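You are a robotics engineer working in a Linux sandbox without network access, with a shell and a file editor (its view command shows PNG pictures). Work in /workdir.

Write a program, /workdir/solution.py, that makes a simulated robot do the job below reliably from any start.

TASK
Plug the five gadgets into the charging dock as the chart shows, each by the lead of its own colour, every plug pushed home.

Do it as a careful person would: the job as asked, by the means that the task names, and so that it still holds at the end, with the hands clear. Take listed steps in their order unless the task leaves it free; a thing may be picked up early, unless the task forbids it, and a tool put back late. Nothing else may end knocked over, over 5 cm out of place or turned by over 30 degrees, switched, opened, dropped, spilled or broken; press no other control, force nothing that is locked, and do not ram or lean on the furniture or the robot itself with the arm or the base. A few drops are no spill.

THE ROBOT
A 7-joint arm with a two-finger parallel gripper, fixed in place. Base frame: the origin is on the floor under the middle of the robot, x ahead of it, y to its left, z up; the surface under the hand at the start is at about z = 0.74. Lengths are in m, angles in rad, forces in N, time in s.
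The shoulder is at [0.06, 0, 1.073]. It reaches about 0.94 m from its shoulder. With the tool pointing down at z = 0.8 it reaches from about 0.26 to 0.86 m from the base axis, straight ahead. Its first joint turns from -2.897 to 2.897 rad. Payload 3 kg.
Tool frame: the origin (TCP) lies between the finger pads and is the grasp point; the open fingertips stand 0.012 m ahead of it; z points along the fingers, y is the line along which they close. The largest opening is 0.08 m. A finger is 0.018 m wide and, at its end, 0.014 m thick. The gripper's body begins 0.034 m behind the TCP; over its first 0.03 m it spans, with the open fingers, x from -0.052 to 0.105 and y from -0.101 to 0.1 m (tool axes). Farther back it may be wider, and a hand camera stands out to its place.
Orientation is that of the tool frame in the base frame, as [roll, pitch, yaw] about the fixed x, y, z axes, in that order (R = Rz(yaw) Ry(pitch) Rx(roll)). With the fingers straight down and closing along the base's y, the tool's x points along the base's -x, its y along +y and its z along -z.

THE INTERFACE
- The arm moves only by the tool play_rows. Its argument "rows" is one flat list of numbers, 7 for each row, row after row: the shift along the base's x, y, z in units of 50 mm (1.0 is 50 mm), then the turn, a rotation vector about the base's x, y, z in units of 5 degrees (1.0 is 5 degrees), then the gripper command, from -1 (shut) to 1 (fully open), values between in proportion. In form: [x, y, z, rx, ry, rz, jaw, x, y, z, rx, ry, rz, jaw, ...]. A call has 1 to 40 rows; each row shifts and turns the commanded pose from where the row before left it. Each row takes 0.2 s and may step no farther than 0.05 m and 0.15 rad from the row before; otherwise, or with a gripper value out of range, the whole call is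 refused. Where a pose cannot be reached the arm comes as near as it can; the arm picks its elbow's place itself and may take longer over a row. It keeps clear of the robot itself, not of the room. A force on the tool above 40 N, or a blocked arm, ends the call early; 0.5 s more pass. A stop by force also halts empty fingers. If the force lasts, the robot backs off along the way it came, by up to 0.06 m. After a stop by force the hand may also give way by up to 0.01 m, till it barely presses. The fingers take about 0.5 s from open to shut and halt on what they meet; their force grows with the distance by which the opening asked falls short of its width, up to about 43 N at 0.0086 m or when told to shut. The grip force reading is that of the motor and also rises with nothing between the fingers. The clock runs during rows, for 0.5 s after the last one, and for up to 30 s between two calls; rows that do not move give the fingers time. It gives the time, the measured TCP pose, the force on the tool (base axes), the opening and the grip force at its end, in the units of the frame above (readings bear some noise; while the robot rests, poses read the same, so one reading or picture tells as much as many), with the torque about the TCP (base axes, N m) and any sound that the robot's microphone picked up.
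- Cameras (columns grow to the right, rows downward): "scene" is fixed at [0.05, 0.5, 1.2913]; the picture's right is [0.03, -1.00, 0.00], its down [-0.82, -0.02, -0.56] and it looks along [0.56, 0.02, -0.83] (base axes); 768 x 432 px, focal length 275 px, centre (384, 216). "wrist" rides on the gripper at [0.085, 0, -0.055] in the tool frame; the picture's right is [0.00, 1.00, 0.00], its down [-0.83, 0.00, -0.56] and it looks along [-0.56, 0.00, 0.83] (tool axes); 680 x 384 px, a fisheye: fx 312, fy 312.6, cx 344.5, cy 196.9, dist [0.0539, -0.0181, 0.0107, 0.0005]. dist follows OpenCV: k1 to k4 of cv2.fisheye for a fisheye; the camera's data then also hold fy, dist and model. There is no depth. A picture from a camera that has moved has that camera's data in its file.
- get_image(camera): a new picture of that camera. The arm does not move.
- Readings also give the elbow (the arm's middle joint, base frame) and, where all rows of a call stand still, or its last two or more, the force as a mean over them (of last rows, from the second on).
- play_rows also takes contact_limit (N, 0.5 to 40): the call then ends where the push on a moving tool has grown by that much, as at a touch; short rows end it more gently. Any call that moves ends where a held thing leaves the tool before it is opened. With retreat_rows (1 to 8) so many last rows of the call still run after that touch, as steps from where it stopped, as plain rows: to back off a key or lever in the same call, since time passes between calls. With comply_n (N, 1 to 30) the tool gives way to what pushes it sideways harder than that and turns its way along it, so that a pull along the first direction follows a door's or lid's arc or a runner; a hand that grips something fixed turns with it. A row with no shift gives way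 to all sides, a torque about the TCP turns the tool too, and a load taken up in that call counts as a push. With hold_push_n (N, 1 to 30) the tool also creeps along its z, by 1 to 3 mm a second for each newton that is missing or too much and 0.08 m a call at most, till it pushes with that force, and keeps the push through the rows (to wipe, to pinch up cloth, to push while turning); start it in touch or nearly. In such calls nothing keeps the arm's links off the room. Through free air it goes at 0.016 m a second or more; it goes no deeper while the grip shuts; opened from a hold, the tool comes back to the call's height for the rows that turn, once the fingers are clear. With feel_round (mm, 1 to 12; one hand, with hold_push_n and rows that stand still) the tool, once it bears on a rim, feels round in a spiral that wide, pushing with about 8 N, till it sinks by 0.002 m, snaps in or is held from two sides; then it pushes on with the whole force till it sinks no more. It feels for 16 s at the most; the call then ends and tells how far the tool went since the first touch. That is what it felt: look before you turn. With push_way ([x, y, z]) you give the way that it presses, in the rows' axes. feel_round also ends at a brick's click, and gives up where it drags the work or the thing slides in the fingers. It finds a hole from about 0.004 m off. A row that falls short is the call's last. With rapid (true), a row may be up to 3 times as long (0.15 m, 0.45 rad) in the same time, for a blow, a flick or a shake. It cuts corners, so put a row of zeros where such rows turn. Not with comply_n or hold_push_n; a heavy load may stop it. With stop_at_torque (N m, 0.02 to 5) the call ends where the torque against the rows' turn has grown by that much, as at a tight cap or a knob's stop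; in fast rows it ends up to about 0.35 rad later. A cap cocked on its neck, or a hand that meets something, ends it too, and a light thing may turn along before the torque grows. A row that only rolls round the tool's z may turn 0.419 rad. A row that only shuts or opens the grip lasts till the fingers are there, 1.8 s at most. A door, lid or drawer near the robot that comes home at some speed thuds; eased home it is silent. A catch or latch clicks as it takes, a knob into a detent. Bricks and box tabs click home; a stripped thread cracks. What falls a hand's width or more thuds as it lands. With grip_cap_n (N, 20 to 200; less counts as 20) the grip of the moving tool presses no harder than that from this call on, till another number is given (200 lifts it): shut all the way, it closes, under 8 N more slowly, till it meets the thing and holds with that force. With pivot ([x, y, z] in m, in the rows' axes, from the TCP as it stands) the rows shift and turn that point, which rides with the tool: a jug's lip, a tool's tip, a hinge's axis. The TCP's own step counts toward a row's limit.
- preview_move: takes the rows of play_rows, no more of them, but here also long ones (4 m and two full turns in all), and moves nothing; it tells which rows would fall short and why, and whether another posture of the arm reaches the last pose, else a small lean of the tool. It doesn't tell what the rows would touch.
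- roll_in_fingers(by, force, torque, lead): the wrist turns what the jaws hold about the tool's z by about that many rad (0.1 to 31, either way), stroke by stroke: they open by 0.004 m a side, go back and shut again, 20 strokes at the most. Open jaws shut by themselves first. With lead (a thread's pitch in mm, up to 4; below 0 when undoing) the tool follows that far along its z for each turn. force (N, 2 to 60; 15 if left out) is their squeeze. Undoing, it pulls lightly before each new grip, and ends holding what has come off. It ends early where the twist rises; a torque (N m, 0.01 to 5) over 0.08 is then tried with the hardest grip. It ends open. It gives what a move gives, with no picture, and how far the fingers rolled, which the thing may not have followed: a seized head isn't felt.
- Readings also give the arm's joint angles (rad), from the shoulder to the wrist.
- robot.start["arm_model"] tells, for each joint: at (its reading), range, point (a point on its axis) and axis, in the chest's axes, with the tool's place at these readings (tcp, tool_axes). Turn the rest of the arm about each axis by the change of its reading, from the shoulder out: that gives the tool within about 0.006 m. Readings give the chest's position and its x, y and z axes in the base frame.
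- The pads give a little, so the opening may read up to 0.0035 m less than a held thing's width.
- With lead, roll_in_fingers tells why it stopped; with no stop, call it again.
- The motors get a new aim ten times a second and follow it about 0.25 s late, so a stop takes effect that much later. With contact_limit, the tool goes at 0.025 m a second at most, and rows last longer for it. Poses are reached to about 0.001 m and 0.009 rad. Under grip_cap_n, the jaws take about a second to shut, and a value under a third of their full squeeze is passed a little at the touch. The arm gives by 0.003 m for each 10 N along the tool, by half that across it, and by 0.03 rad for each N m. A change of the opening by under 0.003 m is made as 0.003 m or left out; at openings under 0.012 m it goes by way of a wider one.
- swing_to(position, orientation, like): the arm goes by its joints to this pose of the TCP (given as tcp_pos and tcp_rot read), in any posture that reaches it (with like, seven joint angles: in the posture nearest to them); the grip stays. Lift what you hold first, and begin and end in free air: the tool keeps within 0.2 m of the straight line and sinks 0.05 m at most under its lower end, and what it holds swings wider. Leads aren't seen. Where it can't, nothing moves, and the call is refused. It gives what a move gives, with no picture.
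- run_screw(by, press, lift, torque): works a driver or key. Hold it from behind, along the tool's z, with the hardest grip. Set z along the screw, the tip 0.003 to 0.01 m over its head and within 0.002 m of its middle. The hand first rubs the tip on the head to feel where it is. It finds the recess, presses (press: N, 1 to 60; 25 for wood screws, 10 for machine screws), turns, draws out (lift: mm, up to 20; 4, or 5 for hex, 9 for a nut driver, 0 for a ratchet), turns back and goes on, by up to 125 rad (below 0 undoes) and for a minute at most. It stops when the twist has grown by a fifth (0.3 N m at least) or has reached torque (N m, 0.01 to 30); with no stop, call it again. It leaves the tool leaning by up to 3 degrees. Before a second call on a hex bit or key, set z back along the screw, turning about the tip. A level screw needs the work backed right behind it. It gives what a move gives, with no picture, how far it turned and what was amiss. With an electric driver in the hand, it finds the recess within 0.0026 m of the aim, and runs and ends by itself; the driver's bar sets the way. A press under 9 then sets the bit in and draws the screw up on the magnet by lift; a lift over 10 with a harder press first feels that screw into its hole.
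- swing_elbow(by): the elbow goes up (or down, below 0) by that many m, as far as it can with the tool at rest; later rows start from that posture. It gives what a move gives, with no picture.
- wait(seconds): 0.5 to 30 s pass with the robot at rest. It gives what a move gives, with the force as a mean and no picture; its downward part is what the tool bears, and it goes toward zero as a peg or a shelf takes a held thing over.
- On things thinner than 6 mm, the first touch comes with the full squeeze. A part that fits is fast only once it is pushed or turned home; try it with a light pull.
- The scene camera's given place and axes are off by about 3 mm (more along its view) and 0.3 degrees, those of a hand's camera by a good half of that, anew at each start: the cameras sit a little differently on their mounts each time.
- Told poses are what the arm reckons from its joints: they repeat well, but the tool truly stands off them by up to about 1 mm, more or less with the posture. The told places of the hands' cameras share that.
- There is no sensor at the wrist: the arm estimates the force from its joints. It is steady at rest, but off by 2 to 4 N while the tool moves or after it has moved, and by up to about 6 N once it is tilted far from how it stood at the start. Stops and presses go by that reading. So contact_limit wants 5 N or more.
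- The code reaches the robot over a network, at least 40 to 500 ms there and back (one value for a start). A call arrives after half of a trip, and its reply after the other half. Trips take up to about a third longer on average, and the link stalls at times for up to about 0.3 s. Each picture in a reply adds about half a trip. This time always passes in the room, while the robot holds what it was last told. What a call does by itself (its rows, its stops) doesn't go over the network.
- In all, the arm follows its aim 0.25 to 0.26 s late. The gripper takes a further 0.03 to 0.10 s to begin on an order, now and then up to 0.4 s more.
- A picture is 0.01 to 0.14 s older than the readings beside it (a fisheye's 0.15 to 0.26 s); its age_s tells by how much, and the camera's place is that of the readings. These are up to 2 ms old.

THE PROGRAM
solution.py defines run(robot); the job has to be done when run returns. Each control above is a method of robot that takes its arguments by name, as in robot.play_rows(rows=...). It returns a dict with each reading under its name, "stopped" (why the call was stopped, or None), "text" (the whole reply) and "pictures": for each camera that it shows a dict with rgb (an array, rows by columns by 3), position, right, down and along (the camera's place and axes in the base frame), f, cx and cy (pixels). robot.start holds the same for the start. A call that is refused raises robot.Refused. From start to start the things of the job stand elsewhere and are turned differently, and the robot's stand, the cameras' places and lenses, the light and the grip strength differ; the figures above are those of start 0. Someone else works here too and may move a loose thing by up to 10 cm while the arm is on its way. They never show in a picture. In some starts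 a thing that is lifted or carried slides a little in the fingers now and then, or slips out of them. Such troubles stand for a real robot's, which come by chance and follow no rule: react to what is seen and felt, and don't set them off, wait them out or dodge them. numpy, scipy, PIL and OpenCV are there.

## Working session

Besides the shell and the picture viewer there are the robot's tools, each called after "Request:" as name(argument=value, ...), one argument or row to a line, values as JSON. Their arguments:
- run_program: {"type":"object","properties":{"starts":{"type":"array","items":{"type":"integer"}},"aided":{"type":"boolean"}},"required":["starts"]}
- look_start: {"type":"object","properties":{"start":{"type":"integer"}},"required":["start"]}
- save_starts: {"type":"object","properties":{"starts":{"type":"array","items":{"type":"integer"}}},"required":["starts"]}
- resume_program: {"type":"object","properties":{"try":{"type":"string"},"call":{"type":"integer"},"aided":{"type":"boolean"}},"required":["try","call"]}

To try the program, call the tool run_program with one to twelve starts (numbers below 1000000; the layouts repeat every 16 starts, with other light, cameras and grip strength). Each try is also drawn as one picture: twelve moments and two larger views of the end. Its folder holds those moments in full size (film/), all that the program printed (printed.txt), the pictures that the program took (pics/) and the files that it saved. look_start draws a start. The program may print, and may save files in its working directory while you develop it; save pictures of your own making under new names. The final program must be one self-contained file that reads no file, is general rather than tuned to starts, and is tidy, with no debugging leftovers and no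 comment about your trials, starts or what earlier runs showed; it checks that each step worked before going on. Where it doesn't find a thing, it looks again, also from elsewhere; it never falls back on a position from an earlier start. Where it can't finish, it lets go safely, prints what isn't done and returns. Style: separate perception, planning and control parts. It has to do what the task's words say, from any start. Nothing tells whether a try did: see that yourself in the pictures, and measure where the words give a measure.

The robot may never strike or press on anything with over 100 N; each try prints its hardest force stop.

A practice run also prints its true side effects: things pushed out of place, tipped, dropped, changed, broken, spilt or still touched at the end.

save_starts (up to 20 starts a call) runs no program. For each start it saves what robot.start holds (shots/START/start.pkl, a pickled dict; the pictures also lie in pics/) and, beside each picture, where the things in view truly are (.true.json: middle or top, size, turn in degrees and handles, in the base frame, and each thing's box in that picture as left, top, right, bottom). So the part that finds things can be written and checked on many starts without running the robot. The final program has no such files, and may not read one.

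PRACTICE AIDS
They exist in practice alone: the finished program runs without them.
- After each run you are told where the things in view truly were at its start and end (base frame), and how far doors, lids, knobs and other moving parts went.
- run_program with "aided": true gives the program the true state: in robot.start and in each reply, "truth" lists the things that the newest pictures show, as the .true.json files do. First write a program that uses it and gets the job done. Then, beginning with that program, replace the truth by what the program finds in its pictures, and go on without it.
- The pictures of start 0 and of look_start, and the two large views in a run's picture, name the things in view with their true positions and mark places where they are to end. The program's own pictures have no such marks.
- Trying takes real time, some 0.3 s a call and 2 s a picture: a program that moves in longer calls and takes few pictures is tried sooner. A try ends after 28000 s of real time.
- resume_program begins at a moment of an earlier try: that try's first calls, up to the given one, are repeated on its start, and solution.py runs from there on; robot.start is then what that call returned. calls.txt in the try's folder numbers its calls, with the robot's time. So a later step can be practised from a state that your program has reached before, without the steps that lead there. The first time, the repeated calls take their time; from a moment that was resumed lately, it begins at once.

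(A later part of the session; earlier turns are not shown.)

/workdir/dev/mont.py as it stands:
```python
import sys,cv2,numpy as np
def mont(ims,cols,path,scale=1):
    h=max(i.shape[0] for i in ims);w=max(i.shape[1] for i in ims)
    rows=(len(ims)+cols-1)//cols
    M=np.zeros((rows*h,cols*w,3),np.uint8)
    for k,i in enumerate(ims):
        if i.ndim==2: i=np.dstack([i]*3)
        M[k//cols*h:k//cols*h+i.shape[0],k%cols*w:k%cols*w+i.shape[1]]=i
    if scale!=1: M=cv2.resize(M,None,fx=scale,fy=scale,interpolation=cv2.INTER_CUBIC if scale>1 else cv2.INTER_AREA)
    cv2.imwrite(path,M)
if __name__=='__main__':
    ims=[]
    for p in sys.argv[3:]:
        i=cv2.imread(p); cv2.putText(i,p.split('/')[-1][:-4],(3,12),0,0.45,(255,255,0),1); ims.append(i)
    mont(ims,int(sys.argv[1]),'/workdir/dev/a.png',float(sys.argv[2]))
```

```bash
cd /workdir/dev; cp -r ../src src_old6; python3 ov.py 052_start64 052_start66 052_start71 052_start73 052_start68 052_start69 052_start72 052_start78
```

```text
== 052_start64
26p7 green W [184 -149] hd-99 >W p0 |44 15.1(7.2) T4 ~23 laid H. HOME
83p14 green s [16 -119] hd22 >s p-16 |55 11.5(5.0) D4 ~23 H. HOME
138p21 blue W [-66 -154] hd87 >W p0 |44 15.0(9.1) T4 ~29 laid H. HOME
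195p28 blue sE [50 -111] hd15 >sE p-25 |50 7.1(6.5) D0 ~24 H. HOME
249p35 pink W [-186 -107] hd99 >W p0 |44 15.1(7.4) T4 ~25 laid H. HOME
307p42 pink s [-1 -124] hd-1 >s p-15 |52 13.2(4.9) P |50 13.2(5.2) P |50 11.3(5.1) D0 ~17 !350 plug has been turned too far to be
366p52 pink sE [32 -126] hd64 p-1 >sE p-16 |55 7.0(6.9) D4 ~20 H... HOME
426p59 red W [-210 -11] hd76 p-1 >W p0 |44 14.8(9.8) T4 ~25 laid H. HOME
485p66 red r [20 -117] hd17 >r p-15 |52 8.3(3.9) D0 ~13 H. HOME
540p73 yellow W [92 -122] hd-78 >W p0 |43 15.0(9.5) T4 ~22 laid H. HOME
602p80 yellow s [25 -109] hd-2 >s p-19 |54 11.6(5.3) D4 ~17 H.. HOME
== 052_start66
27p7 red W [-201 -10] hd124 >W p0 |44 15.2(7.7) T4 ~26 laid H.. HOME
87p14 red r [38 -111] hd22 >r p-1 |65 11.7 P |51 8.8(5.5) D0 ~17 H... HOME
151p21 blue W [-41 -142] hd85 >W p0 |52 15.1(8.0) D0 ~22 laid H. JAM JAM HOME
224p30 blue sE [50 -111] hd18 >sE p-24 dn1.6 dn1.6 |51 7.2(8.1) D0 ~27 H. HOME
280p37 pink W [-121 -175] hd88 >W p0 |43 15.2(6.8) T9 ~22 laid H. JAM HOME
342p45 pink s [64 -125] hd19 >s p-17 |54 11.6(5.9) D4 ~22 H.. HOME
400p52 yellow W [145 -52] hd-114 >W p0 |44 15.1(8.7) T4 ~22 laid THUD H. HOME
458p59 yellow s [243 -95] hd93 >s p-13 |57 13.3(4.4) P |50 11.6(5.3) D0 ~33 HL.. HOME
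523p67 green WE [141 -171] hd-39 >WE p-1 !535 plug had to be tipped onto a face 
546p73 green W [151 -178] hd-49 >W p0 dn1.5 dn1.5 |43 14.7(11.6) P |51 14.7(10.3) |44 14.7(10.9) |44 15.0(9.7) T4 ~32 laid H... JAM STOP STOP HOME
634p84 green s [-156 -107] hd-13 >s p-11 |49 11.4(3.0) D0 ~25 H. HOME
== 052_start71
26p7 green W [99 -135] hd-118 >W p0 |44 14.9(8.5) T4 ~24 laid H.. HOME
86p14 green s [27 -131] hd22 >s p-20 |50 11.3(7.5) D0 ~24 H.. HOME
141p21 pink W [-206 -101] hd102 >W p0 |43 14.9(8.9) T4 ~30 laid HL. HOME
200p28 pink s [86 -116] hd21 >s p-21 |51 11.5(5.9) D0 ~25 H. HOME
254p35 blue W [-71 -140] hd110 >W p0 |44 14.9(8.4) T4 ~30 laid HL. JAM HOME
319p43 blue sE [45 -103] hd17 >sE p-17 |54 7.0(6.8) D4 ~24 H..... HOME
385p50 red W [-154 -18] hd99 >W p0 |44 14.8(9.9) T4 ~25 laid H. HOME
441p56 red r [26 -109] hd22 >r p-15 |59 8.8(3.3) D9 ~31 H. HOME
497p63 yellow W [160 -24] hd-94 >W p0 |43 14.9(9.5) T4 ~22 laid H. HOME
551p69 yellow s [77 -116] hd7 >s p-19 |53 11.5(8.9) D0 ~24 H... HOME
== 052_start73
26p7 green W [61 -167] hd-61 >W p0 |44 15.1(9.0) T4 ~23 laid H.. HOME
86p14 green s [37 -138] hd28 >s p-15 |48 11.5(4.7) D0 ~27 H.. JAM JAM. JAM JAM JAM JAM JAM JAM stuck STOP regrip
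213p30 blue W [-214 -173] hd111 p-1 >W p0 |43 15.1(7.8) T4 ~24 laid H.. HOME
272p37 blue s [25 -118] hd21 >s p-17 |55 11.5(6.0) D4 ~22 H.. HOME
329p44 yellow W [152 -114] hd-88 >W p0 |43 15.1(8.0) T4 ~24 laid H.. JAM JAM HOME
403p53 yellow s [85 -118] hd14 >s p-14 |56 7.4(4.8) D9 ~18 H. HOME
460p60 pink W [-77 -131] hd74 >W p0 dn1.7 dn1.7 |44 15.1(10.2) P |50 15.1(9.6) T9 ~21 laid H. HOME
528p68 pink s [132 -116] hd10 >s p0 |58 11.5(5.9) D9 ~24 H.. HOME
585p75 red W [-164 -29] hd89 >W p0 dn1.4 dn1.4 |44 15.1(9.6) T4 ~23 laid H. JAM JAM HOME
660p83 red r [16 -104] hd22 >r p-13 |57 11.8(4.4) P |50 11.8(4.8) P |51 12.2(4.5) !687 plug is not held squarely by its r
702p92 red r [-6 -158] hd1 p-1 >r p-3 |44 8.9(5.1) D-5 ~25 H.. HOME SHORT
778p105 green None regrip pulled laid HL. HOME
815p108 green sE [-129 -81] hd89 >sE p-20 |52 7.2(5.9) D4 ~9 H. JAM JAM JAM JAM JAM STOP JAM H. JAM JAM JAM JAM JAM JAM H... JAM JAM JAM JAM JAM JAM stuck STOP STOP SHORT
1058p144 green sE [-38 36] hd122 p-1 !1058 hand has no room round plug STOP !1065 fingers did not get round seated p
1076p150 green s [-147 49] hd-124 p1 !1076 hand has no room round plug regrip pulled laid H. HOME
1114p155 green s [-20 -69] hd58 >s p0 |89 7.2 P |50 7.2(-3.5) !1131 plug is not held squarely by its r
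1146p162 green s [-10 -125] hd122 >sE p13 |57 11.5(6.1) D9 !1176 nothing was touched again
1207p173 green sE [29 -124] hd52 p-1 >sE p-20 !1218 plug had to be tipped onto a face  SHORT
1238p182 green None STOP !1241 fingers did not get round seated p
1253p186 green sE [26 -102] hd-105 >sE p2 !1266 fingers missed plug
1278p192 green s [45 -102] hd63 p-1 >sE p-21 !1290 plug had to be tipped onto a face  SHORT
1310p201 green None regrip pulled laid HL. HOME
1347p204 green sE [-33 -60] hd37 p-1 >s p-18 |71 11.3 P |50 11.5(1.8) !1364 plug is not held squarely by its r
1379p211 green sE [-74 -126] hd20 >sE p0 |59 7.2(5.7) D9 ~14 H... HOME
== 052_start68
26p7 green W [115 -184] hd-74 >W p0 |43 15.2(8.8) T4 ~26 laid H. HOME
84p14 green s [45 -140] hd21 >s p-11 |49 11.6(4.5) D0 ~28 H. HOME
138p21 yellow W [152 -96] hd-85 >W p0 |43 15.3(8.0) T4 ~29 laid H. HOME
194p28 yellow s [69 -122] hd8 >s p-17 |51 11.7(3.8) D0 ~30 H. HOME
249p35 blue W [-205 -193] hd98 p-1 >W p0 dn2.8 |44 15.6(8.5) T4 ~34 laid H..... HL. JAM HOME
340p44 blue s [59 -109] hd17 >s p-17 dn3.8 dn3.1 STOP dn5.2 STOP dn5.0 !360 fingers did not get down to table
371p50 blue s [36 -121] hd3 >s p-13 STOP |64 6.2 !383 plug slipped out of fingers
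394p56 blue sE [38 -121] hd1 p1 >s p-8 |56 7.4(4.6) D4 ~32 D-17 ~29 H. HOME
462p64 pink W [69 44] hd106 !462 hand has no room round plug or its
473p68 pink WE [69 44] hd106 !473 hand has no room round plug or its
483p72 pink W [65 42] hd-69 p-2 !483 hand has no room round plug or its
493p76 pink W [70 44] hd107 !493 hand has no room round plug or its
503p80 red W [-174 -24] hd84 >W p0 |44 15.2(9.5) T4 ~27 laid H. HOME
558p86 red r [-7 -118] hd-19 >r p-12 dn2.0 dn1.8 |61 8.5 P |51 8.6(7.9) D0 ~29 !594 plug has been turned too far to be
609p94 red r [-133 -137] hd59 >r p0 |44 11.9(7.0) P |51 9.1(7.0) D0 ~19 H. HOME
670p102 pink WE [75 43] hd115 p-2 !670 hand has no room round plug or its
680p106 pink WE [75 43] hd117 p-2 !680 hand has no room round plug or its
690p110 pink WE [75 43] hd116 p-2 !690 hand has no room round plug or its
700p114 pink WE [74 43] hd113 p-2 !700 hand has no room round plug or its
710p118 pink WE [75 43] hd113 p-2 !710 hand has no room round plug or its
720p122 pink WE [75 44] hd109 p-2 !720 hand has no room round plug or its
730p126 pink WE [76 44] hd120 p-2 !730 hand has no room round plug or its
740p130 pink WE [74 44] hd112 p-2 !740 hand has no room round plug or its
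750p134 pink WE [75 44] hd114 p-2 !750 hand has no room round plug or its
760p138 pink WE [75 44] hd117 p-2 !760 hand has no room round plug or its
770p142 pink WE [75 44] hd115 p-2 !770 hand has no room round plug or its
780p146 pink WE [75 43] hd120 p-2 !780 hand has no room round plug or its
== 052_start69
26p7 green W [40 -159] hd-64 >W p0 |52 15.2(7.0) D0 ~27 laid HL.. HOME
91p14 green s [16 -125] hd16 >s p-17 |51 11.2(5.7) D0 ~25 H. HOME
146p21 yellow W [178 -98] hd-83 >W p0 |44 15.2(8.5) T4 ~23 laid HL. JAM JAM HOME
221p30 yellow s [82 -121] hd13 >s p-13 |53 11.6(4.6) D4 ~18 H. HOME
277p37 pink W [-152 -106] hd89 >W p0 dn2.0 dn2.0 |51 15.2 P |50 15.2(7.7) D0 ~22 !312 plug has been turned too far to be
327p45 blue W [-216 -166] hd116 p-1 >W p0 dn4.7 dn3.9 |43 14.8 P |50 14.8(9.7) |43 14.8(10.3) |43 15.2(9.0) T4 ~27 laid HL. HOME
402p54 blue sE [48 -116] hd18 >sE p-22 |51 7.2(6.7) D0 ~30 D-17 ~24 H. HOME
475p62 pink W [-16 -164] hd-4 >W p0 |43 15.2(8.2) T4 ~32 laid H.. HOME
535p69 pink s [-9 -176] hd-8 p-1 >s p-0 |44 11.2(7.5) D-5 ~27 HL.. HOME SHORT
608p81 red W [-57 -135] hd152 p-1 >WE p0 !620 plug had to be tipped onto a face 
631p87 red W [-37 -149] hd142 p-2 >W p-15 dn4.7 dn4.0 |51 24.8 STOP !645 plug was held up on its way
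657p93 red W [-28 -174] hd92 >W p0 |51 15.2(7.2) D0 ~31 laid H. HOME
717p100 red r [-114 -129] hd-17 p1 >r p-12 |49 8.4(6.7) D-5 ~30 H. HOME
== 052_start72
27p7 green W [100 -162] hd-86 >W p0 |44 15.1(8.6) T4 ~24 laid H. HOME
85p14 green sE [-2 -116] hd-9 >s p-19 |53 11.6(6.0) D4 ~23 H. HOME
140p21 yellow W [187 -17] hd-74 p-1 >W p0 |43 14.9(9.8) T4 ~24 laid H. HOME
193p27 yellow sE [77 53] hd155 !193 hand has no room round plug regrip pulled laid H. HOME
233p32 yellow s [-23 -112] hd-34 p-1 >s p-15 |59 11.6(5.1) D9 ~26 H. HOME
286p38 pink W [-222 -105] hd95 p-1 >W p0 dn2.1 dn2.1 |44 15.1(8.0) T4 ~27 laid H.. HOME
345p45 pink s [127 -102] hd6 >s p-17 |55 7.3(5.5) D4 ~45 D-5 ~38 D-11 ~37 D-11 ~35 !426 plug would not turn in fingers
442p56 pink s [74 -136] hd-57 >s p-5 |43 11.6(10.8) P |51 11.6(10.1) |44 11.3(11.0) |44 11.6(10.0) |44 11.6(8.7) D-5 ~15 H. HOME
519p67 blue W [-165 -188] hd29 >W p0 |44 15.1(7.5) T4 ~26 laid H.. HOME
579p74 blue s [11 -133] hd19 >s p-6 |56 11.6(5.7) D4 ~31 H....... HL...... JAM HOME
673p83 red W [-83 -134] hd110 >W p0 |43 15.1(7.5) T4 ~30 laid H. HOME
729p90 red r [28 -112] hd16 >r p-8 |60 8.6(4.5) D9 ~20 H. HOME
== 052_start78
26p7 green W [143 -124] hd-112 >W p0 |43 15.1(8.7) T4 ~24 laid H. HOME
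83p14 green s [-15 -126] hd1 >s p-16 |51 11.5(6.4) D0 ~21 H... HOME
140p21 red W [-171 -20] hd89 >W p0 |43 15.1(9.8) T4 ~24 laid H....... HL..... HOME
230p28 red r [26 -112] hd12 >r p-11 |58 12.2(4.6) STOP P |51 8.9(5.2) D0 ~23 H. HOME
291p36 yellow W [162 -24] hd-100 >W p0 |44 15.3(8.9) T4 ~22 laid H. HOME
346p42 yellow s [68 -115] hd3 p1 >s p-17 |54 11.8(5.1) D4 ~16 H....... HOME
412p49 pink W [-127 -136] hd116 >W p0 |52 15.1(8.1) D0 ~20 laid H. JAM JAM HOME
483p58 pink s [57 -108] hd29 >s p-15 |59 11.8(5.0) D9 ~17 H. HOME
539p65 blue W [-176 -199] hd-7 >W p0 |44 15.1(8.5) T4 ~27 laid H. HOME
599p72 blue s [54 -115] hd-6 >s p-13 |57 13.7(6.3) P |50 13.7(7.1) P |50 3.6(10.5) P !632 fingers missed plug
643p81 blue s [36 -160] hd-25 >s p0 |44 13.7(6.9) P |50 13.7(6.8) P |50 13.3(6.5) P |50 11.5(6.8) D0 ~13 H. HOME
```

View /workdir/runs/052_start68/film.png

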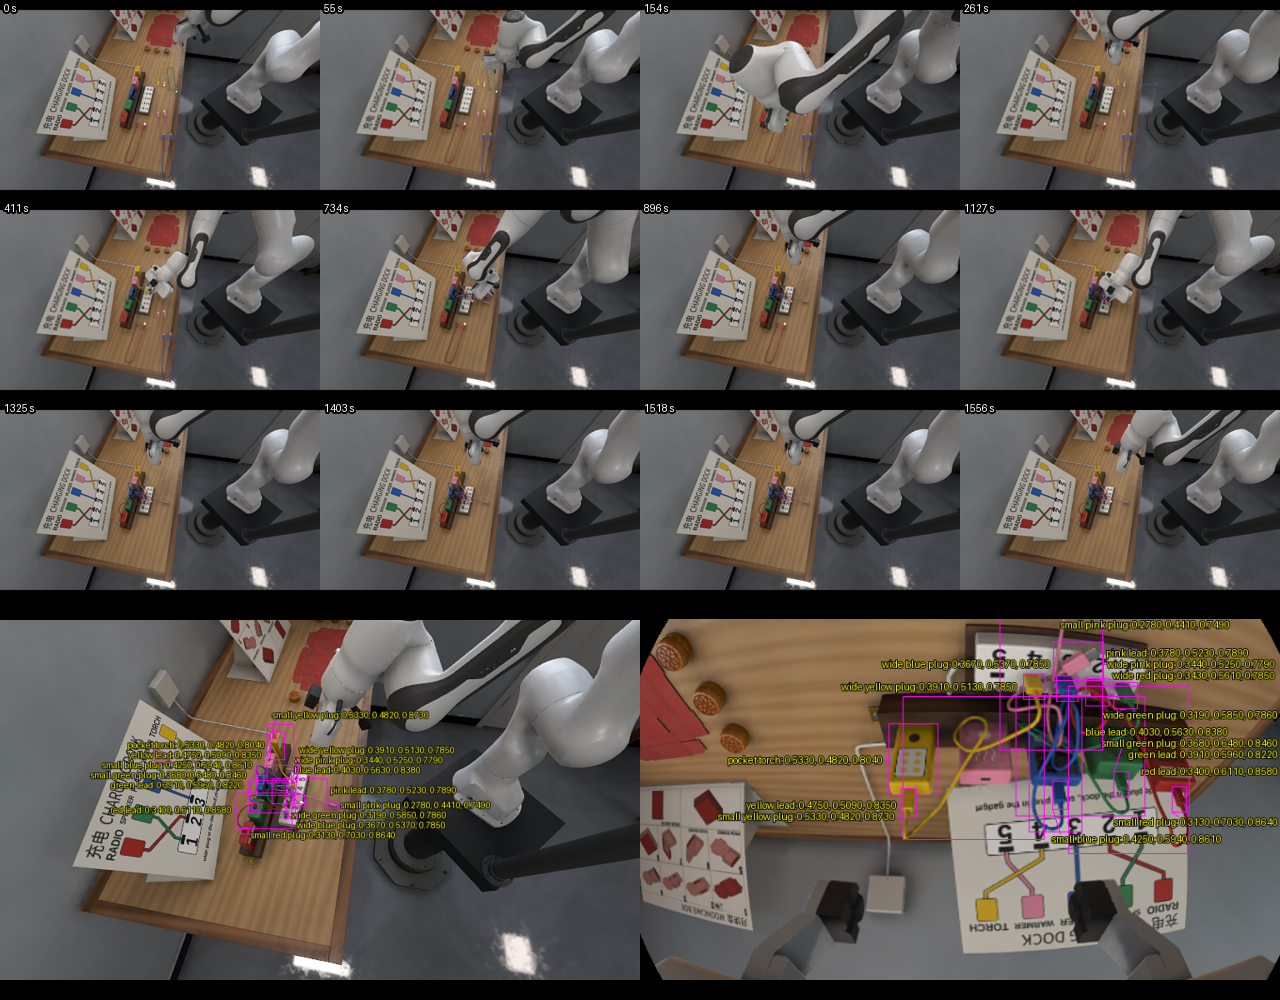

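```bash
cd /workdir/dev; cat last.py; ./sl 052_start68 245 465 200 | head -120; ls ../runs/052_start68/pics | sed -n 30,80p | tr '\n' ' '
```

```text
"""last.py RUN COLS p1 p2 ...  (p = running number of get_image in the log, negative from the end)"""
import cv2,glob,numpy as np,sys
from mont import mont
run,cols,idx=sys.argv[1],int(sys.argv[2]),[int(v) for v in sys.argv[3:]]
d=glob.glob(f'/workdir/runs/{run}*')[0]
f=sorted(glob.glob(d+'/pics/*.png'),key=lambda p:int(p.split('/')[-1].split('_')[0]))
f=[p for p in f if int(p.split('/')[-1].split('_')[0])>0]
ims=[]
for k in idx:
    p=f[k] if k<0 else f[k-1]
    i=cv2.imread(p)
    if 'scene' in p: i=cv2.resize(i[90:320,200:608],(680,384),interpolation=cv2.INTER_CUBIC)
    i=np.clip(i*min(2.5,110/i.mean()),0,255).astype(np.uint8); cv2.putText(i,'p%d'%k,(5,20),0,0.6,(0,255,255),1); ims.append(i)
mont(ims,cols,'/workdir/dev/a.png')
[249 p35] next blue W [-205.9 -193.7 4.2] hd98 p-1 m0.06
[256 p37] over W [-205.7 -193.3 4.3] hd98 p0 m0.05 46.01 30.8mm
[259 p37] down 2.8mm 46.01 25.3mm
[260 p37] down 0.0mm 45.89 25.3mm
[261 p37] shut W a=44.1 yaw=-0.1 hold[-6.4 0. 9.2] tip[17.1 -0. 33.4] 45.89 15.6mm 23.80
[263 p38] along 8.5mm 52 W a=44.1 yaw=-0.1 hold[-5.8 -0.3 9.8] tip[17.7 -0.3 34. ]
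[265 p38] prop [-120. -170. 0.] 4 -18 touch -0.5mm
[268 p38] stroked 14.90 [-2. 3.7 13.7]
[269 p38] stroked 12.64 [-3. 3.7 18.7]
[270 p38] stroked 10.38 [1. -1. 16.6]
[279 p39] expected W a=26.0 yaw=-0.1 hold[-7. -0.3 10. ] tip[7.8 -0.3 40.3]
[279 p39] pivoted W a=34.4 yaw=-0.1 hold[-5.8 -0.6 8.6] tip[13.2 -0.7 36.5] 15.6mm [0. 0.5 0.2 -0.3]
[282 p39] hanging [59.3 -237.9 418.1]
[283 p39] laid
[286 p40] hover -0.2mm 0.86 [0.9 0.5 0. 2.1 -1.7 0.1 1.9]
[288 p40] touch 3.9mm 0.0mm
[290 p40] touch 6.8mm 2.20
[292 p40] touch -0.1mm 3.00
[292 p40] grip W a=34.4 yaw=-0.1 hold[-5.6 -0.6 8.5] tip[13.5 -0.7 36.3] hole [0.8 0.9 0.1]
[296 p40] tap [-0. -0.] [-0.7 -0.3] 0.6mm 8.00
[298 p40] tap [0.2 -0. ] [0.4 0.1] 0.6mm 6.70
[301 p40] tap [-0.2 0.8] [1.5 0.9] 2.1mm 10.40
[304 p40] tap [-0.2 0.8] [-2. 1.8] 1.0mm 12.90
[307 p40] tap [-0.2 0.8] [-0. 0.2] 3.6mm 9.20
[307 p40] push 3.6mm 9.20 False [0. 0. 0.] [1.5 0.2 6.9]
[308 p40] push 3.5mm 17.80 False [0.3 0. 0.1] [1.1 -1.4 15.5]
[312 p41] hover 0.8mm None [0.7 0.5 0.2 2.1 -1.8 0.2 1.8]
[314 p41] touch -0.4mm 1.30
[316 p41] leaning 0.69 -1.7mm
[316 p41] grip W a=37.5 yaw=-0.1 hold[-5.7 -0.6 7.5] tip[14.8 -0.7 34.3] hole [0. 0. -0.3]
[321 p41] tap [-0. -0.] [-0. 0.6] 4.2mm 6.30
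[321 p41] push 4.2mm 6.30 False [0. 0. 0.] [2.2 -1.8 5.4]
[322 p41] push 5.6mm 13.50 False [0. 0.3 -1.4] [1.3 -2.8 12.6]
[323 p41] push 6.4mm 21.20 False [-0.1 0.4 -2.3] [1. -2.2 20.3]
[324 p41] push 6.6mm 24.70 False [0. 0.4 -2.5] [1.3 -1.8 23.8]
[324 p41] JAM 6.6mm 24.70 [1.4 0.3]
[326 p42] push 9.3mm 5.80 False [0. 0. 0.] [1.1 0.2 4.9]
[327 p42] push 10.7mm 10.10 False [-0.1 0. -1.5] [1.1 -1. 9.2]
[328 p42] push 12.6mm 15.80 True [-0.1 0. -3.4] [1.8 -1.8 14.9]
[329 p42] push 12.7mm 26.40 True [-0.1 -0.1 -3.5] [2. -3.5 25.5]
[329 p42] home 12.7mm 26.40 True
[332 p42] after
[340 p44] next blue s [59.3 -109.7 4. ] hd17 p-0 m0.08
[347 p46] over s [60.8 -109.6 7.2] hd12 p-17 m0.04 12.04 34.0mm
[351 p46] down 3.8mm 11.80 21.5mm
[352 p46] down 3.1mm 11.52 21.5mm
[353 p46] STOP stopped in row 3: the held thing left the tool; the commanded pose is now the measured one [-1.4, 0.0, 1.5]
[358 p46] down 5.2mm 11.97 34.0mm
[359 p46] STOP stopped in row 2: the force on the tool changed by as much as was asked; the commanded pose now lies [0.6, 1.1, 1.5]
[359 p46] down 5.0mm 11.80 34.0mm
[360 p46] SETBACK the fingers did not get down to the table
[371 p50] next blue s [36.7 -121.7 4.1] hd3 p0 m0.07
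[378 p52] over s [38.6 -121.3 6.7] hd-1 p-13 m0.03 18.35 34.0mm
[381 p52] down -1.1mm 12.38 34.0mm
[382 p52] STOP stopped in row 1: the force on the tool passed its limit at 40 N (the readings are from after the st [1.3, 0.2, 4.6]
[382 p52] shut sE a=64.5 yaw=0.1 hold[-10.8 -0. 15.1] tip[14.3 0. 27.1] 11.86 6.2mm 0.40
[383 p52] SETBACK the plug slipped out of the fingers
[394 p56] next blue sE [38.6 -121.9 6. ] hd1 p1 m0.10
[401 p58] over s [39.9 -121.6 7.7] hd-4 p-8 m0.04 30.82 21.5mm
[404 p58] down -0.1mm 30.83 21.5mm
[405 p58] shut sE a=56.0 yaw=0.1 hold[-5.3 -0. 6.4] tip[17.7 0. 21.9] 30.71 7.4mm 24.10
[407 p59] along 4.6mm 142 sE a=56.0 yaw=0.1 hold[-5.8 -1.1 6. ] tip[17.2 -1.1 21.6]
[409 p59] prop [45. -21. 33.6] 4 -29 touch 0.7mm
[413 p59] stroked 14.90 [0. 4. 13.9]
[414 p59] stroked 12.32 [1.1 5.2 14. ]
[415 p59] stroked 9.74 [2.2 5.8 13.9]
[416 p59] stroked 7.17 [-0.1 2.3 16.6]
[425 p60] expected sE a=26.0 yaw=0.1 hold[-6.1 -1.1 5.3] tip[6.1 -1.1 30.2]
[425 p60] pivoted sE a=32.9 yaw=0.1 hold[-7.2 -0.9 4.5] tip[7.9 -0.8 27.8] 7.3mm [0.2 -0.3 0.3 0.9]
[427 p60] prop [75. -21. 33.6] -17 -6 touch -0.1mm
[430 p60] stroked 7.55 [3.5 3.6 8.3]
[439 p61] expected sE a=26.0 yaw=0.1 hold[-7.3 -0.9 4.3] tip[4.9 -0.8 29.3]
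[439 p61] pivoted sE a=29.9 yaw=0.1 hold[-8.1 -0.9 4.9] tip[5.8 -0.9 28.9] 7.3mm [-0.1 -0.6 -0.3 -0.2]
[442 p62] hover 0.0mm 0.95 [1.6 0.8 -0.6 1.4 -0.1 1.2 1.9]
[444 p62] touch 0.8mm 1.30
[444 p62] grip sE a=30.6 yaw=0.1 hold[-8.2 -0.9 5. ] tip[5.9 -0.9 28.9] hole [-0.5 1.7 0.6]
[449 p62] tap [-0. -0.] [-0.2 0.9] 2.8mm 9.00
[449 p62] push 2.8mm 9.00 False [0. 0. 0.] [-1.8 -1.7 7.9]
[450 p62] push 5.9mm 9.30 True [0.2 0.1 -3.2] [-3.1 -1.2 8.2]
[451 p62] push 6.4mm 15.90 True [0.3 0.3 -3.7] [-2.2 -0.6 14.8]
[452 p62] push 6.8mm 20.60 True [0.2 1.1 -4.1] [-4.2 -1.7 19.5]
[452 p62] home 6.8mm 20.60 True
[455 p62] after
[462 p64] next pink W [69.4 44.4 4.1] hd106 p-0 m0.26
[462 p64] SETBACK the hand has no room round the plug or its cord
101_wrist.png 104_wrist.json 104_wrist.png 109_wrist.json 109_wrist.png 112_wrist.json 112_wrist.png 119_wrist.json 119_wrist.png 139_wrist.json 139_wrist.png 143_wrist.json 143_wrist.png 162_wrist.json 162_wrist.png 166_wrist.json 166_wrist.png 171_wrist.json 171_wrist.png 174_wrist.json 174_wrist.png 181_wrist.json 181_wrist.png 197_wrist.json 197_wrist.png 205_wrist.json 205_wrist.png 225_wrist.json 225_wrist.png 228_wrist.json 228_wrist.png 233_wrist.json 233_wrist.png 236_wrist.json 236_wrist.png 242_wrist.json 242_wrist.png 261_wrist.json 261_wrist.png 265_wrist.json 265_wrist.png 283_wrist.json 283_wrist.png 288_wrist.json 288_wrist.png 292_wrist.json 292_wrist.png 295_wrist.json 295_wrist.png 303_wrist.json 303_wrist.png 
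```

```bash
cd /workdir; cat src/f_plugs.py src/g_grip.py
```

```text
def outline_distance(pixels, corners):
    """How far pixels lie outside the convex outline of these corners; negative inside."""
    hull = corners[cv2.convexHull(corners.astype(np.float32), returnPoints=False)[:, 0]]
    edges = np.roll(hull, -1, 0) - hull
    normals = np.column_stack([edges[:, 1], -edges[:, 0]]) / (np.linalg.norm(edges, axis=1, keepdims=True) + 1e-9)
    return (pixels @ normals.T - (normals * hull).sum(1)).max(1)


class Patch:
    """The colour around a plug in one view, to be compared with the model of that plug."""

    def __init__(self, view, colour, plug, margin):
        self.view = view
        corners = view.project(np.vstack(plug.parts()))
        scale = view.focal[0] / np.linalg.norm(plug.centre - view.place)
        pad, stride = margin * scale, max(1, int(scale / 1400))
        low = np.maximum(corners.min(0) - pad, 0).astype(int)
        high = np.maximum(np.minimum(corners.max(0) + pad, view.rgb.shape[1::-1]).astype(int), low)
        pixels = np.mgrid[low[0]:high[0]:stride, low[1]:high[1]:stride].reshape(2, -1).T
        self.pixels = pixels[outline_distance(pixels, corners) < pad]
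        at = (self.pixels[:, 1], self.pixels[:, 0])
        self.seen = view.cover(colour)[at]
        body = (view.cover(colour) > 0.4).astype(np.uint8)
        under_a_cord = cv2.morphologyEx(body, cv2.MORPH_CLOSE, disc(int(0.003 * scale) * 2 + 1)) > body
        self.weight = np.where(under_a_cord[at], 0.3, 1.0)

    def model(self, plug):
        body, boot, tip = (np.clip(0.5 - outline_distance(self.pixels, self.view.project(part)) / 2.5, 0, 1)
                           for part in plug.parts())
        tip_in_front = (self.view.place - plug.centre) @ plug.axis > plug.shape.length / 2
        return np.maximum(body, boot) * (1 - tip * tip_in_front)

    def errors(self, plug):
        return (self.model(plug) - self.seen) * self.weight

    def misfit(self, plug):
        """The wrongly coloured area as a share of the plug's outline."""
        area = (self.model(plug) * self.weight).sum()
        return float((self.errors(plug) ** 2).sum() / area) if area > 20 else 9.0


def fit_plug(views, colour, guess, spread, margin=0.005):
    """Fits a plug's pose to its colour in these views.

    spread tells how far it may be from the guess: along its own axes (m) and about them (rad), at the point
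    by which it is held."""
    patches = [Patch(view, colour, guess, margin) for view in views]

    def pose(x):
        step = (x - 1) * spread
        axes = guess.axes @ turn(step[3:])
        return replace(guess, centre=guess.hold + guess.axes @ step[:3] + HOLD_BEHIND * axes[:, 0], axes=axes)

    def errors(x):
        plug = pose(x)
        return np.concatenate([0.5 * patch.errors(plug) for patch in patches] + [x - 1])

    plug = pose(least_squares(errors, np.ones(6), diff_step=0.01, max_nfev=15, ftol=1e-3).x)
    return replace(plug, misfit=float(np.mean([patch.misfit(plug) for patch in patches])))


def lying(shape, place, heading, floor, on_edge=False, pitch=0.0):
    """A plug that lies under place, on something at the height of floor. With a pitch, one of its ends is up."""
    x, centre = level(heading), np.array([place[0], place[1], 0.0])
    plug = Plug(shape, centre, np.column_stack([x, np.cross(UP, x), UP]) @ turn([0, -pitch, 0]), on_edge)
    return replace(plug, centre=centre + (floor - plug.bottom) * UP)


def ways_to_lie(shape):
    return [False] if shape.width == shape.thickness else [False, True]


def table_paint(view, bench, colour, step):
    """Where this colour shows, as if it all lay on the table: a grid of points and a mask."""
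    site = bench.site
    if ("table", step) not in view.maps:
        grid = sheet(site.at(-0.01, -0.07, 0.004), site.along, site.back, LEAD_LENGTH + 0.02, 0.2, step)
        view.maps["table", step] = grid, view.project(grid).astype(np.float32), ~view.covered_by(bench.coloured_things())
    grid, pixels, free = view.maps["table", step]
    loose = np.maximum(view.cover(colour), view.thin(colour)) * free
    return grid, (cv2.remap(loose, pixels, None, cv2.INTER_LINEAR) > 0.4).astype(np.uint8)


def thick_spots(view, bench, colour):
    """Where this colour is thicker than a cord: the middle and the direction of each spot."""
    step = 0.0005
    grid, paint = table_paint(view, bench, colour, step)
    thick = cv2.morphologyEx(cv2.morphologyEx(paint, cv2.MORPH_CLOSE, disc(11)), cv2.MORPH_OPEN, disc(15))
    count, labels, stats, _ = cv2.connectedComponentsWithStats(thick)
    spots = [grid[labels == k] for k in range(1, count) if 70e-6 < stats[k, cv2.CC_STAT_AREA] * step ** 2 < 1500e-6]
    return [(points.mean(0), np.linalg.eigh(np.cov(points.T))[1][:, 2]) for points in spots]


def worst_misfit(failures):
    """The misfit up to which something is taken for a plug. It grows with each failure, for a plug may be half hidden."""
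    return 0.3 * (1 + min(failures, 4) / 2)


def find_plugs(views, bench, colour, shapes, failures):
    """The loose plugs of this colour and of these shapes: the best fit for each shape that is seen."""
    spots = [(view, *spot) for view in views for spot in thick_spots(view, bench, colour)]
    spots.sort(key=lambda s: np.linalg.norm(s[0].place - s[1]))
    fits = []
    for k, (view, place, direction) in enumerate(spots):
        if all(np.linalg.norm(place - earlier[1]) > 0.012 for earlier in spots[:k]):
            poses = [lying(shape, place, sign * direction, bench.site.table, on_edge)
                     for shape in shapes for sign in (1, -1) for on_edge in ways_to_lie(shape)]
            fits += [(k, fit_plug([view], colour, pose, (0.004, 0.002, 0.001, 0.05, 0.07, 0.1), 0.007)) for pose in poses]
    choices = [[(-1 - i, None)] + [fit for fit in fits if fit[1].shape == shape] for i, shape in enumerate(shapes)]
    distinct = (choice for choice in itertools.product(*choices) if len({k for k, _ in choice}) == len(shapes))
    best = min(distinct, key=lambda choice: sum(plug.misfit if plug else worst_misfit(failures) for _, plug in choice))
    return {plug.shape: plug for _, plug in best if plug}


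def refit_lying(views, bench, colour, plug):
    """A plug's pose from closer views. It may lie on edge, or be held up by its cord."""
    table = bench.site.table
    poses = [lying(plug.shape, plug.centre, plug.axis, table, on_edge) for on_edge in ways_to_lie(plug.shape)]
    fit = min((fit_plug(views, colour, pose, (0.004, 0.003, 0.005, 0.1, 0.3, 0.1)) for pose in poses), key=lambda p: p.misfit)
    floor = fit.bottom if len(views) > 1 and fit.bottom > table + 0.002 else table
    pitch = fit.pitch * np.clip(np.degrees(abs(fit.pitch)) / 5 - 1, 0, 1)        # a slight one is only noise
    settled = lying(plug.shape, fit.centre, fit.axis, floor, fit.on_edge, pitch)
    if len(views) == 1:
        place = views[0].on_plane(views[0].project(fit.centre), settled.centre)
        settled = replace(settled, centre=place)
    return replace(settled, misfit=fit.misfit)


def follow_cord(views, bench, colour, plug):
    """Pieces of the cord that lie on the table, from this plug on, each with its distance along the cord."""
    views = sorted(views, key=lambda view: np.linalg.norm(view.place - plug.centre))
    points, second = (grid[paint > 0] for grid, paint in (table_paint(view, bench, colour, 0.001) for view in views[:2]))
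    place, way, distance, pieces = plug.centre - 0.016 * plug.axis, -level(plug.axis), 0.016, []
    while distance < 0.22:
        offsets = (points - place) * (1, 1, 0)
        lengths = np.linalg.norm(offsets, axis=1)
        ahead = offsets[(lengths > 0.005) & (lengths < 0.014) & (offsets @ way > 0.7 * lengths)]
        if len(ahead) < 4:
            break
        step = ahead.mean(0)
        place, way, distance = place + step, unit(step), distance + np.linalg.norm(step)
        if np.linalg.norm((second - place)[:, :2], axis=1).min(initial=1.0) < 0.005:
            pieces.append((lying(CORD, place - HOLD_BEHIND * way, -way, bench.site.table), distance))
    return pieces


def clutter(views, bench):
    """Points on the leads that lie about, each from the view that is nearest to it."""
    points = []
    for view, colour in itertools.product(views, COLOURS):
        grid, paint = table_paint(view, bench, colour, 0.001)
        thick = cv2.morphologyEx(paint, cv2.MORPH_OPEN, disc(7))
        found = (grid + 0.005 * thick[..., None] * UP)[::2, ::2][paint[::2, ::2] > 0]
        for middle, direction in thick_spots(view, bench, colour):      # a plug's metal tip has no colour
            found = np.vstack([found, sheet(middle + 0.003 * UP, direction, np.cross(UP, direction), 0.027, 0.003, 0.003).reshape(-1, 3)])
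        distances = [np.linalg.norm(found - other.place, axis=1) for other in views]
        points.append(found[np.argmin(distances, 0) == views.index(view)])
    return np.vstack(points)


def crossings_over(views, bench, colour, plug):
    """How often the lead of this plug passes under other leads."""
    view = min(views, key=lambda v: np.linalg.norm(v.place - plug.centre))
    grid, own = table_paint(view, bench, colour, 0.001)
    others = np.max([table_paint(view, bench, other, 0.001)[1] for other in COLOURS if other != colour], 0)
    heaps = cv2.connectedComponents(own | cv2.dilate(others, disc(7)))[1]
    under_plug = heaps[np.linalg.norm(grid - plug.centre, axis=2) < 0.008].max()
    areas = cv2.connectedComponentsWithStats(own * (heaps == under_plug))[2][1:, cv2.CC_STAT_AREA]
    return int((areas > 40).sum()) - 1


def slid(grip, across=0.0, along=0.0, angle=0.0):
    """A held plug after it has slid and turned between the pads."""
    axes = turn([0, angle, 0]) @ grip.axes
    hold = grip.hold + along * grip.axis + across * np.cross([0, 1.0, 0], grip.axis)
    return replace(grip, centre=hold + HOLD_BEHIND * axes[:, 0], axes=axes)


def pinch(grip):
    """Where the pads bear on a held plug's side: the middle and the area of that patch."""
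    side = sheet(grip.centre, grip.axis, grip.axes[:, 2], grip.shape.length / 2, grip.height / 2, 0.0005).reshape(-1, 3)
    inside = np.clip(np.minimum(0.009 - np.abs(side[:, 0]), 0.012 - side[:, 2]) / 0.0005 + 0.5, 1e-6, 1)
    return inside @ side / inside.sum(), inside.mean() * grip.shape.length * grip.height


def pivot_of(grip):
    """The point about which a held plug turns when its tip is pushed round."""
    return pinch(grip)[0] - 0.004 * grip.axis


def pivoted(grip, degrees):
    """A held plug after its tip has been pushed round by this angle."""
    swing, pivot = turn([0, np.radians(degrees), 0]), pivot_of(grip)
    return replace(grip, centre=pivot + swing @ (grip.centre - pivot), axes=swing @ grip.axes)


def swung(grip, degrees):
    """A held plug with its tip in the same place, but at a greater angle in the fingers."""
    turned = slid(grip, angle=np.radians(degrees))
    return replace(turned, centre=turned.centre + grip.tip - turned.tip)


def edge_in(profile, k):
    """Where a profile steps from one level to another near its k-th value, to a fraction of a value."""
    for _ in range(2):
        k = int(np.clip(round(k), 20, len(profile) - 21))
        before, after = profile[k - 20:k - 10].mean(), profile[k + 10:k + 20].mean()
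        k = k - 10.5 + np.clip((profile[k - 10:k + 10] - after) / (before - after), 0, 1).sum()
    return k


def facing(plug, eye):
    """The normal of the held plug's side that is turned to the camera."""
    return plug.axes[:, 2] * np.sign((eye - plug.centre) @ plug.axes[:, 2])


class Shoulder:
    """The line of sight past the end of a held plug's body, where its colour gives way to the metal."""

    def __init__(self, view, pose, colour, grip, reach):
        plug, self.ray = grip.carried(*pose), None
        steps = np.arange(-reach - 0.003, reach + 0.003, 0.0001)
        line = plug.centre + (plug.shape.length / 2 + steps[:, None]) * plug.axis + plug.height / 2 * facing(plug, view.place)
        strip = line[:, None] + np.linspace(-0.001, 0.001, 7)[:, None] * plug.axes[:, 1]
        shades, tint = view.sample((view.rgb / view.lens.white).astype(np.float32), strip).mean(1), np.array(COLOURS[colour]) - 1 / 3
        paint, coloured = shades @ tint, view.sample(view.colour(colour), strip).mean(1)
        saturation = np.clip(paint / (shades.sum(1) + 0.05) / (tint @ tint), 0, 1)
        on_the_body = np.convolve(coloured > 0.5, np.ones(120))[:len(steps)] > 15
        drop = (on_the_body * np.convolve(coloured + saturation, np.r_[-np.ones(30), np.ones(30)] / 60, "same"))[30:-30]
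        if drop.max() < 0.3:
            return
        self.eye = (view.place - pose[0]) @ pose[1]
        self.ray = unit(line[0] + edge_in(paint, 30 + drop.argmax()) * 0.0001 * plug.axis - view.place) @ pose[1]

    def miss(self, grip):
        """How far the body of this plug ends beyond that line."""
        radius = 0.0012
        corner = grip.centre + (grip.shape.length / 2 - radius) * grip.axis + (grip.height / 2 - radius) * facing(grip, self.eye)
        return (corner - self.eye) @ unit(grip.axis - (grip.axis @ self.ray) * self.ray) + radius


class TipEnd:
    """The line of sight past the end of a held plug's metal, seen against the table. How much of the metal shows tells the angle."""

    def __init__(self, view, pose, grip):
        plug, shape, self.ray = grip.carried(*pose), grip.shape, None
        width, height = (shape.tip_thickness, shape.tip_width) if plug.on_edge else (shape.tip_width, shape.tip_thickness)
        line = plug.tip + np.arange(-0.003, 0.003, 0.0001)[:, None] * plug.axis + height / 2 * facing(plug, view.place)
        strip = line[:, None] + np.linspace(-0.35, 0.35, 15)[:, None] * width * plug.axes[:, 1]
        shades = view.sample((view.rgb / view.lens.white).astype(np.float32), strip).mean(1)
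        metal, table = shades[:15].mean(0), shades[-15:].mean(0)
        if np.linalg.norm(metal - table) > 0.08:
            contrasts = (metal - table, table - (table @ unit(metal)) * unit(metal))
            end = np.mean([edge_in(shades @ contrast, 30) for contrast in contrasts])
            self.eye, self.ray = (view.place - pose[0]) @ pose[1], unit(line[0] + end * 0.0001 * plug.axis - view.place) @ pose[1]

    def miss(self, grip):
        """How far the metal of this plug ends beyond that line."""
        if self.ray is None:
            return 0.0
        return ((grip.parts()[2] - self.eye) @ unit(grip.axis - (grip.axis @ self.ray) * self.ray)).max()


def centred(view, pose, colour, grip):
    """The grip, with its place across the fingers as the camera sees it against the table."""
    plug, reach = grip.carried(*pose), grip.shape.diagonal / 2 + 0.0015
    offsets = np.linspace(-reach, reach, 81)
    line = plug.centre + (plug.shape.length / 2 - np.array([[0.003], [0.004], [0.005]])) * plug.axis
    cover = view.sample(view.cover(colour), line[:, None] + offsets[:, None] * pose[1][:, 1]).mean(0) + 1e-6
    centre = grip.centre.copy()
    centre[1] = np.clip(centre[1] + cover @ offsets / cover.sum(), -0.0015, 0.0015)
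    return replace(grip, centre=centre)


def fit_grip(grip, spread, errors):
    """The way that the plug sits between the pads, within spread (across, along, angle), by these weighted errors."""
    x = least_squares(lambda x: np.r_[x, errors(slid(grip, *(x * spread)))], np.zeros(3)).x
    return slid(grip, *(x * spread))


def locate_hole(grip, spread, shoulder, touches, socket, sighting):
    """The grip and the hole's place together: from the plug's shoulder, touches beside the hole and a sighting of it."""
    play = np.array([0.0007] * 3 if socket.shape == WIDE else [0.0012, 0.0012, 0.0007])      # a gadget stands loosely

    def model(x):
        return slid(grip, *(x[:3] * spread)), socket.place + play * x[3:]

    def errors(x):
        held, hole = model(x)
        seen = (sighting[0].project(hole) - sighting[1]) / 0.5 if sighting else []
        return np.r_[x, shoulder.miss(held) / 0.00015, [(held.carried(*pose).bottom - hole[2]) / 0.0002 for pose in touches], seen]

    return model(least_squares(errors, np.zeros(6)).x)


def seat_of(views, site, colour, socket):
    """How a plug sits, seen from the front: it is "gone", "proud" with its metal showing, or "home"."""
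    heights = np.arange(0.0015, socket.shape.length - 0.002, 0.001)
    front = socket.place + heights[:, None] * UP - socket.shape.tip_thickness / 2 * site.back
    strip = front[:, None] + np.array([[-0.001], [0.0], [0.001]]) * site.along
    paint = {name: np.array([view.sample(view.colour(name), strip).mean(1) for view in views]) for name in COLOURS}
    note("seat", colour, socket.shape == WIDE, ["".join(str(int(p * 9.9)) for p in row) for row in paint[colour]])
    if paint[colour][:, heights > 0.011].mean(1).max() < 0.5:
        return "gone"
    plug_or_cord = paint.pop(colour) + maximum_filter1d(sum(paint.values()), 5, axis=1)
    return "proud" if plug_or_cord[:, heights < 0.006].max(0).min() < 0.4 else "home"
```

```bash
cd /workdir/dev; python3 last.py 052_start68 2 34 35 39 43 44 63 64 102
```

```text
(no output)
```

View /workdir/dev/a.png

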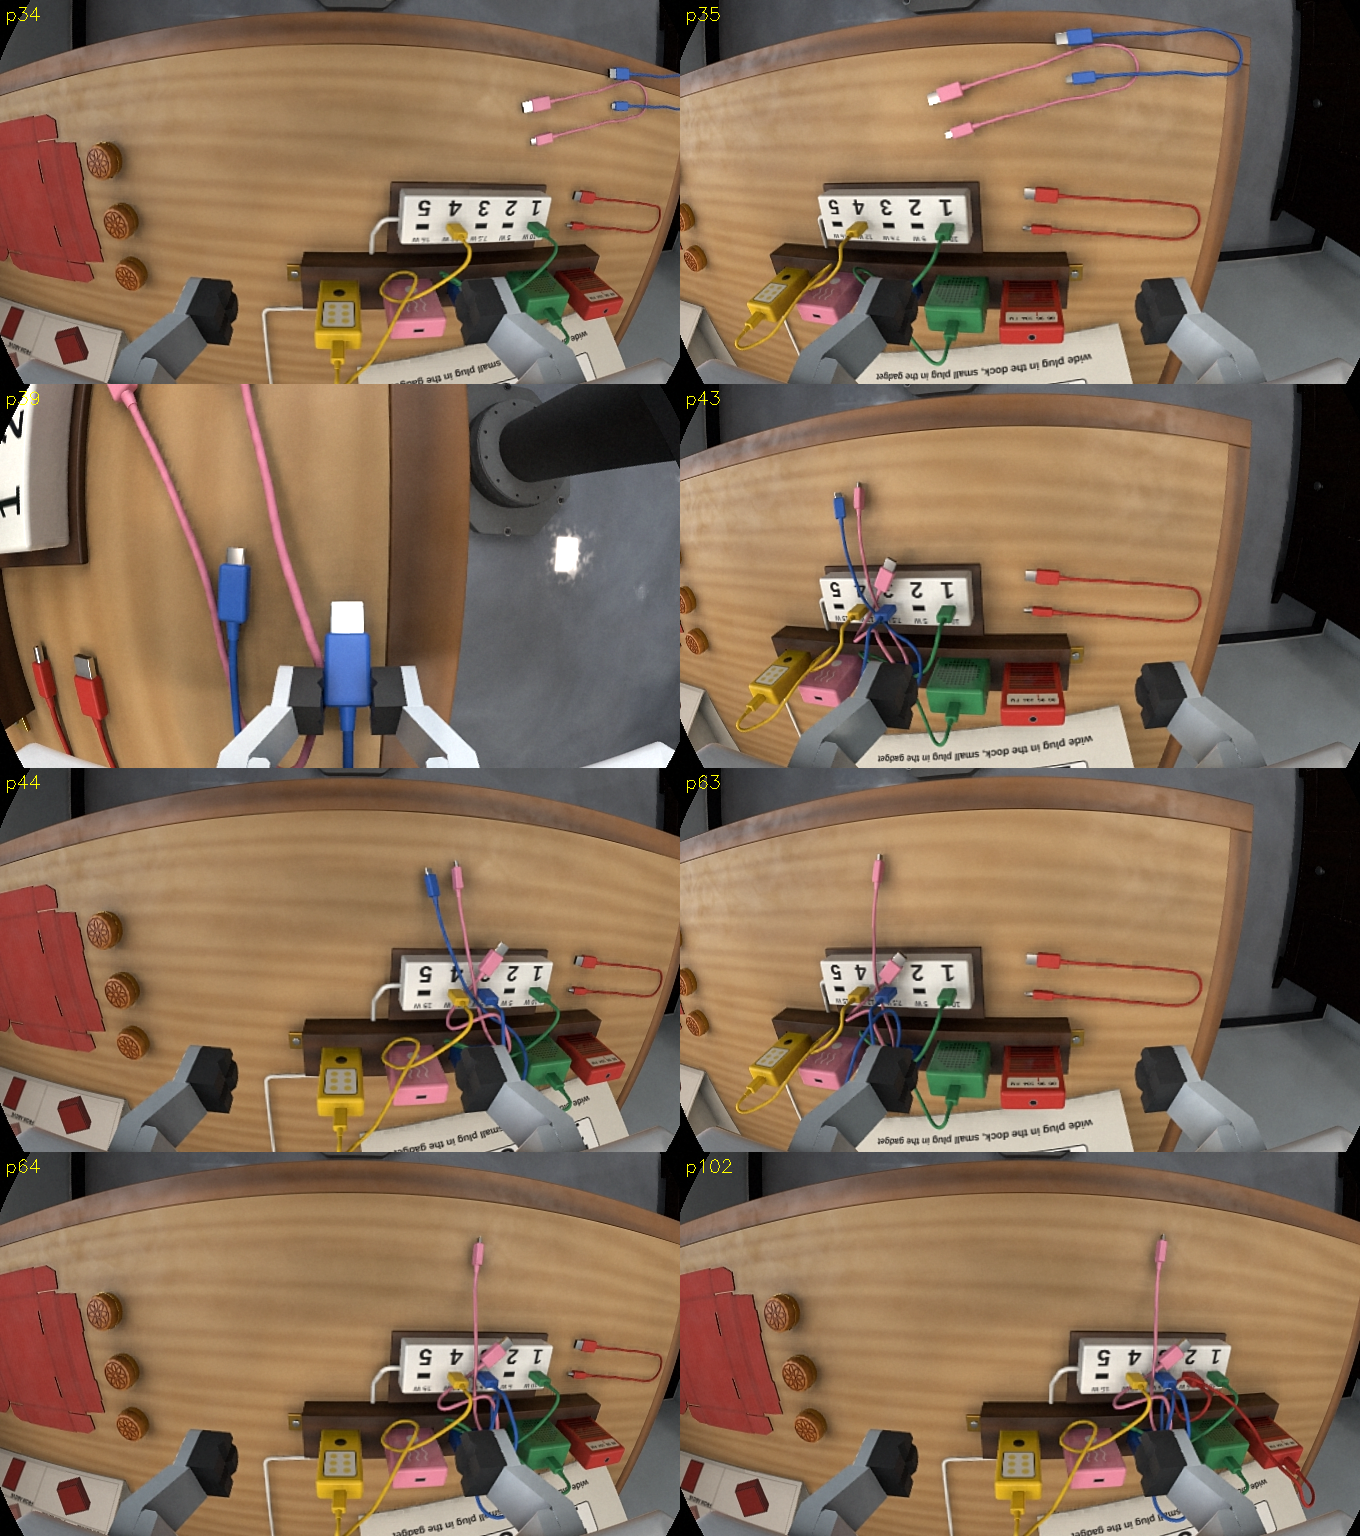

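```bash
cd /workdir/dev; python3 last.py 052_start68 2 36 37 38 40 41 42; python3 - <<'E'
import cv2,glob
d='/workdir/runs/052_start68'
f=sorted(glob.glob(d+'/pics/*.png'),key=lambda p:int(p.split('/')[-1].split('_')[0]))
f=[p for p in f if int(p.split('/')[-1].split('_')[0])>0]
i=cv2.imread(f[34])[0:160,340:620]
cv2.imwrite('b.png',cv2.resize(i,None,fx=4,fy=4,interpolation=cv2.INTER_CUBIC))
E
ls ../runs/052_start68/film; sed -n 258,290p ../runs/052_start68/calls.txt | cut -c1-200
```

```text
00_0s.png
01_55s.png
02_154s.png
03_261s.png
04_411s.png
05_734s.png
06_896s.png
07_1127s.png
08_1325s.png
09_1403s.png
10_1518s.png
11_1556s.png
258 510.8 s play_rows
259 513.0 s play_rows
260 513.9 s play_rows
261 515.4 s play_rows
262 516.4 s play_rows
263 516.6 s get_image
264 524.3 s play_rows
265 526.2 s play_rows
266 528.0 s play_rows
267 529.4 s play_rows
268 530.6 s play_rows
269 531.9 s play_rows
270 533.3 s play_rows
271 534.6 s play_rows
272 535.7 s play_rows
273 537.6 s play_rows
274 538.5 s play_rows
275 541.5 s play_rows
276 545.7 s play_rows
277 546.6 s play_rows
278 548.2 s play_rows
279 548.4 s get_image
280 551.8 s play_rows
281 559.2 s play_rows
282 560.9 s play_rows
283 566.6 s play_rows
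284 572.6 s play_rows
285 573.5 s play_rows
286 573.7 s get_image
287 575.3 s play_rows
288 576.9 s play_rows
289 578.2 s play_rows
290 579.4 s play_rows
```

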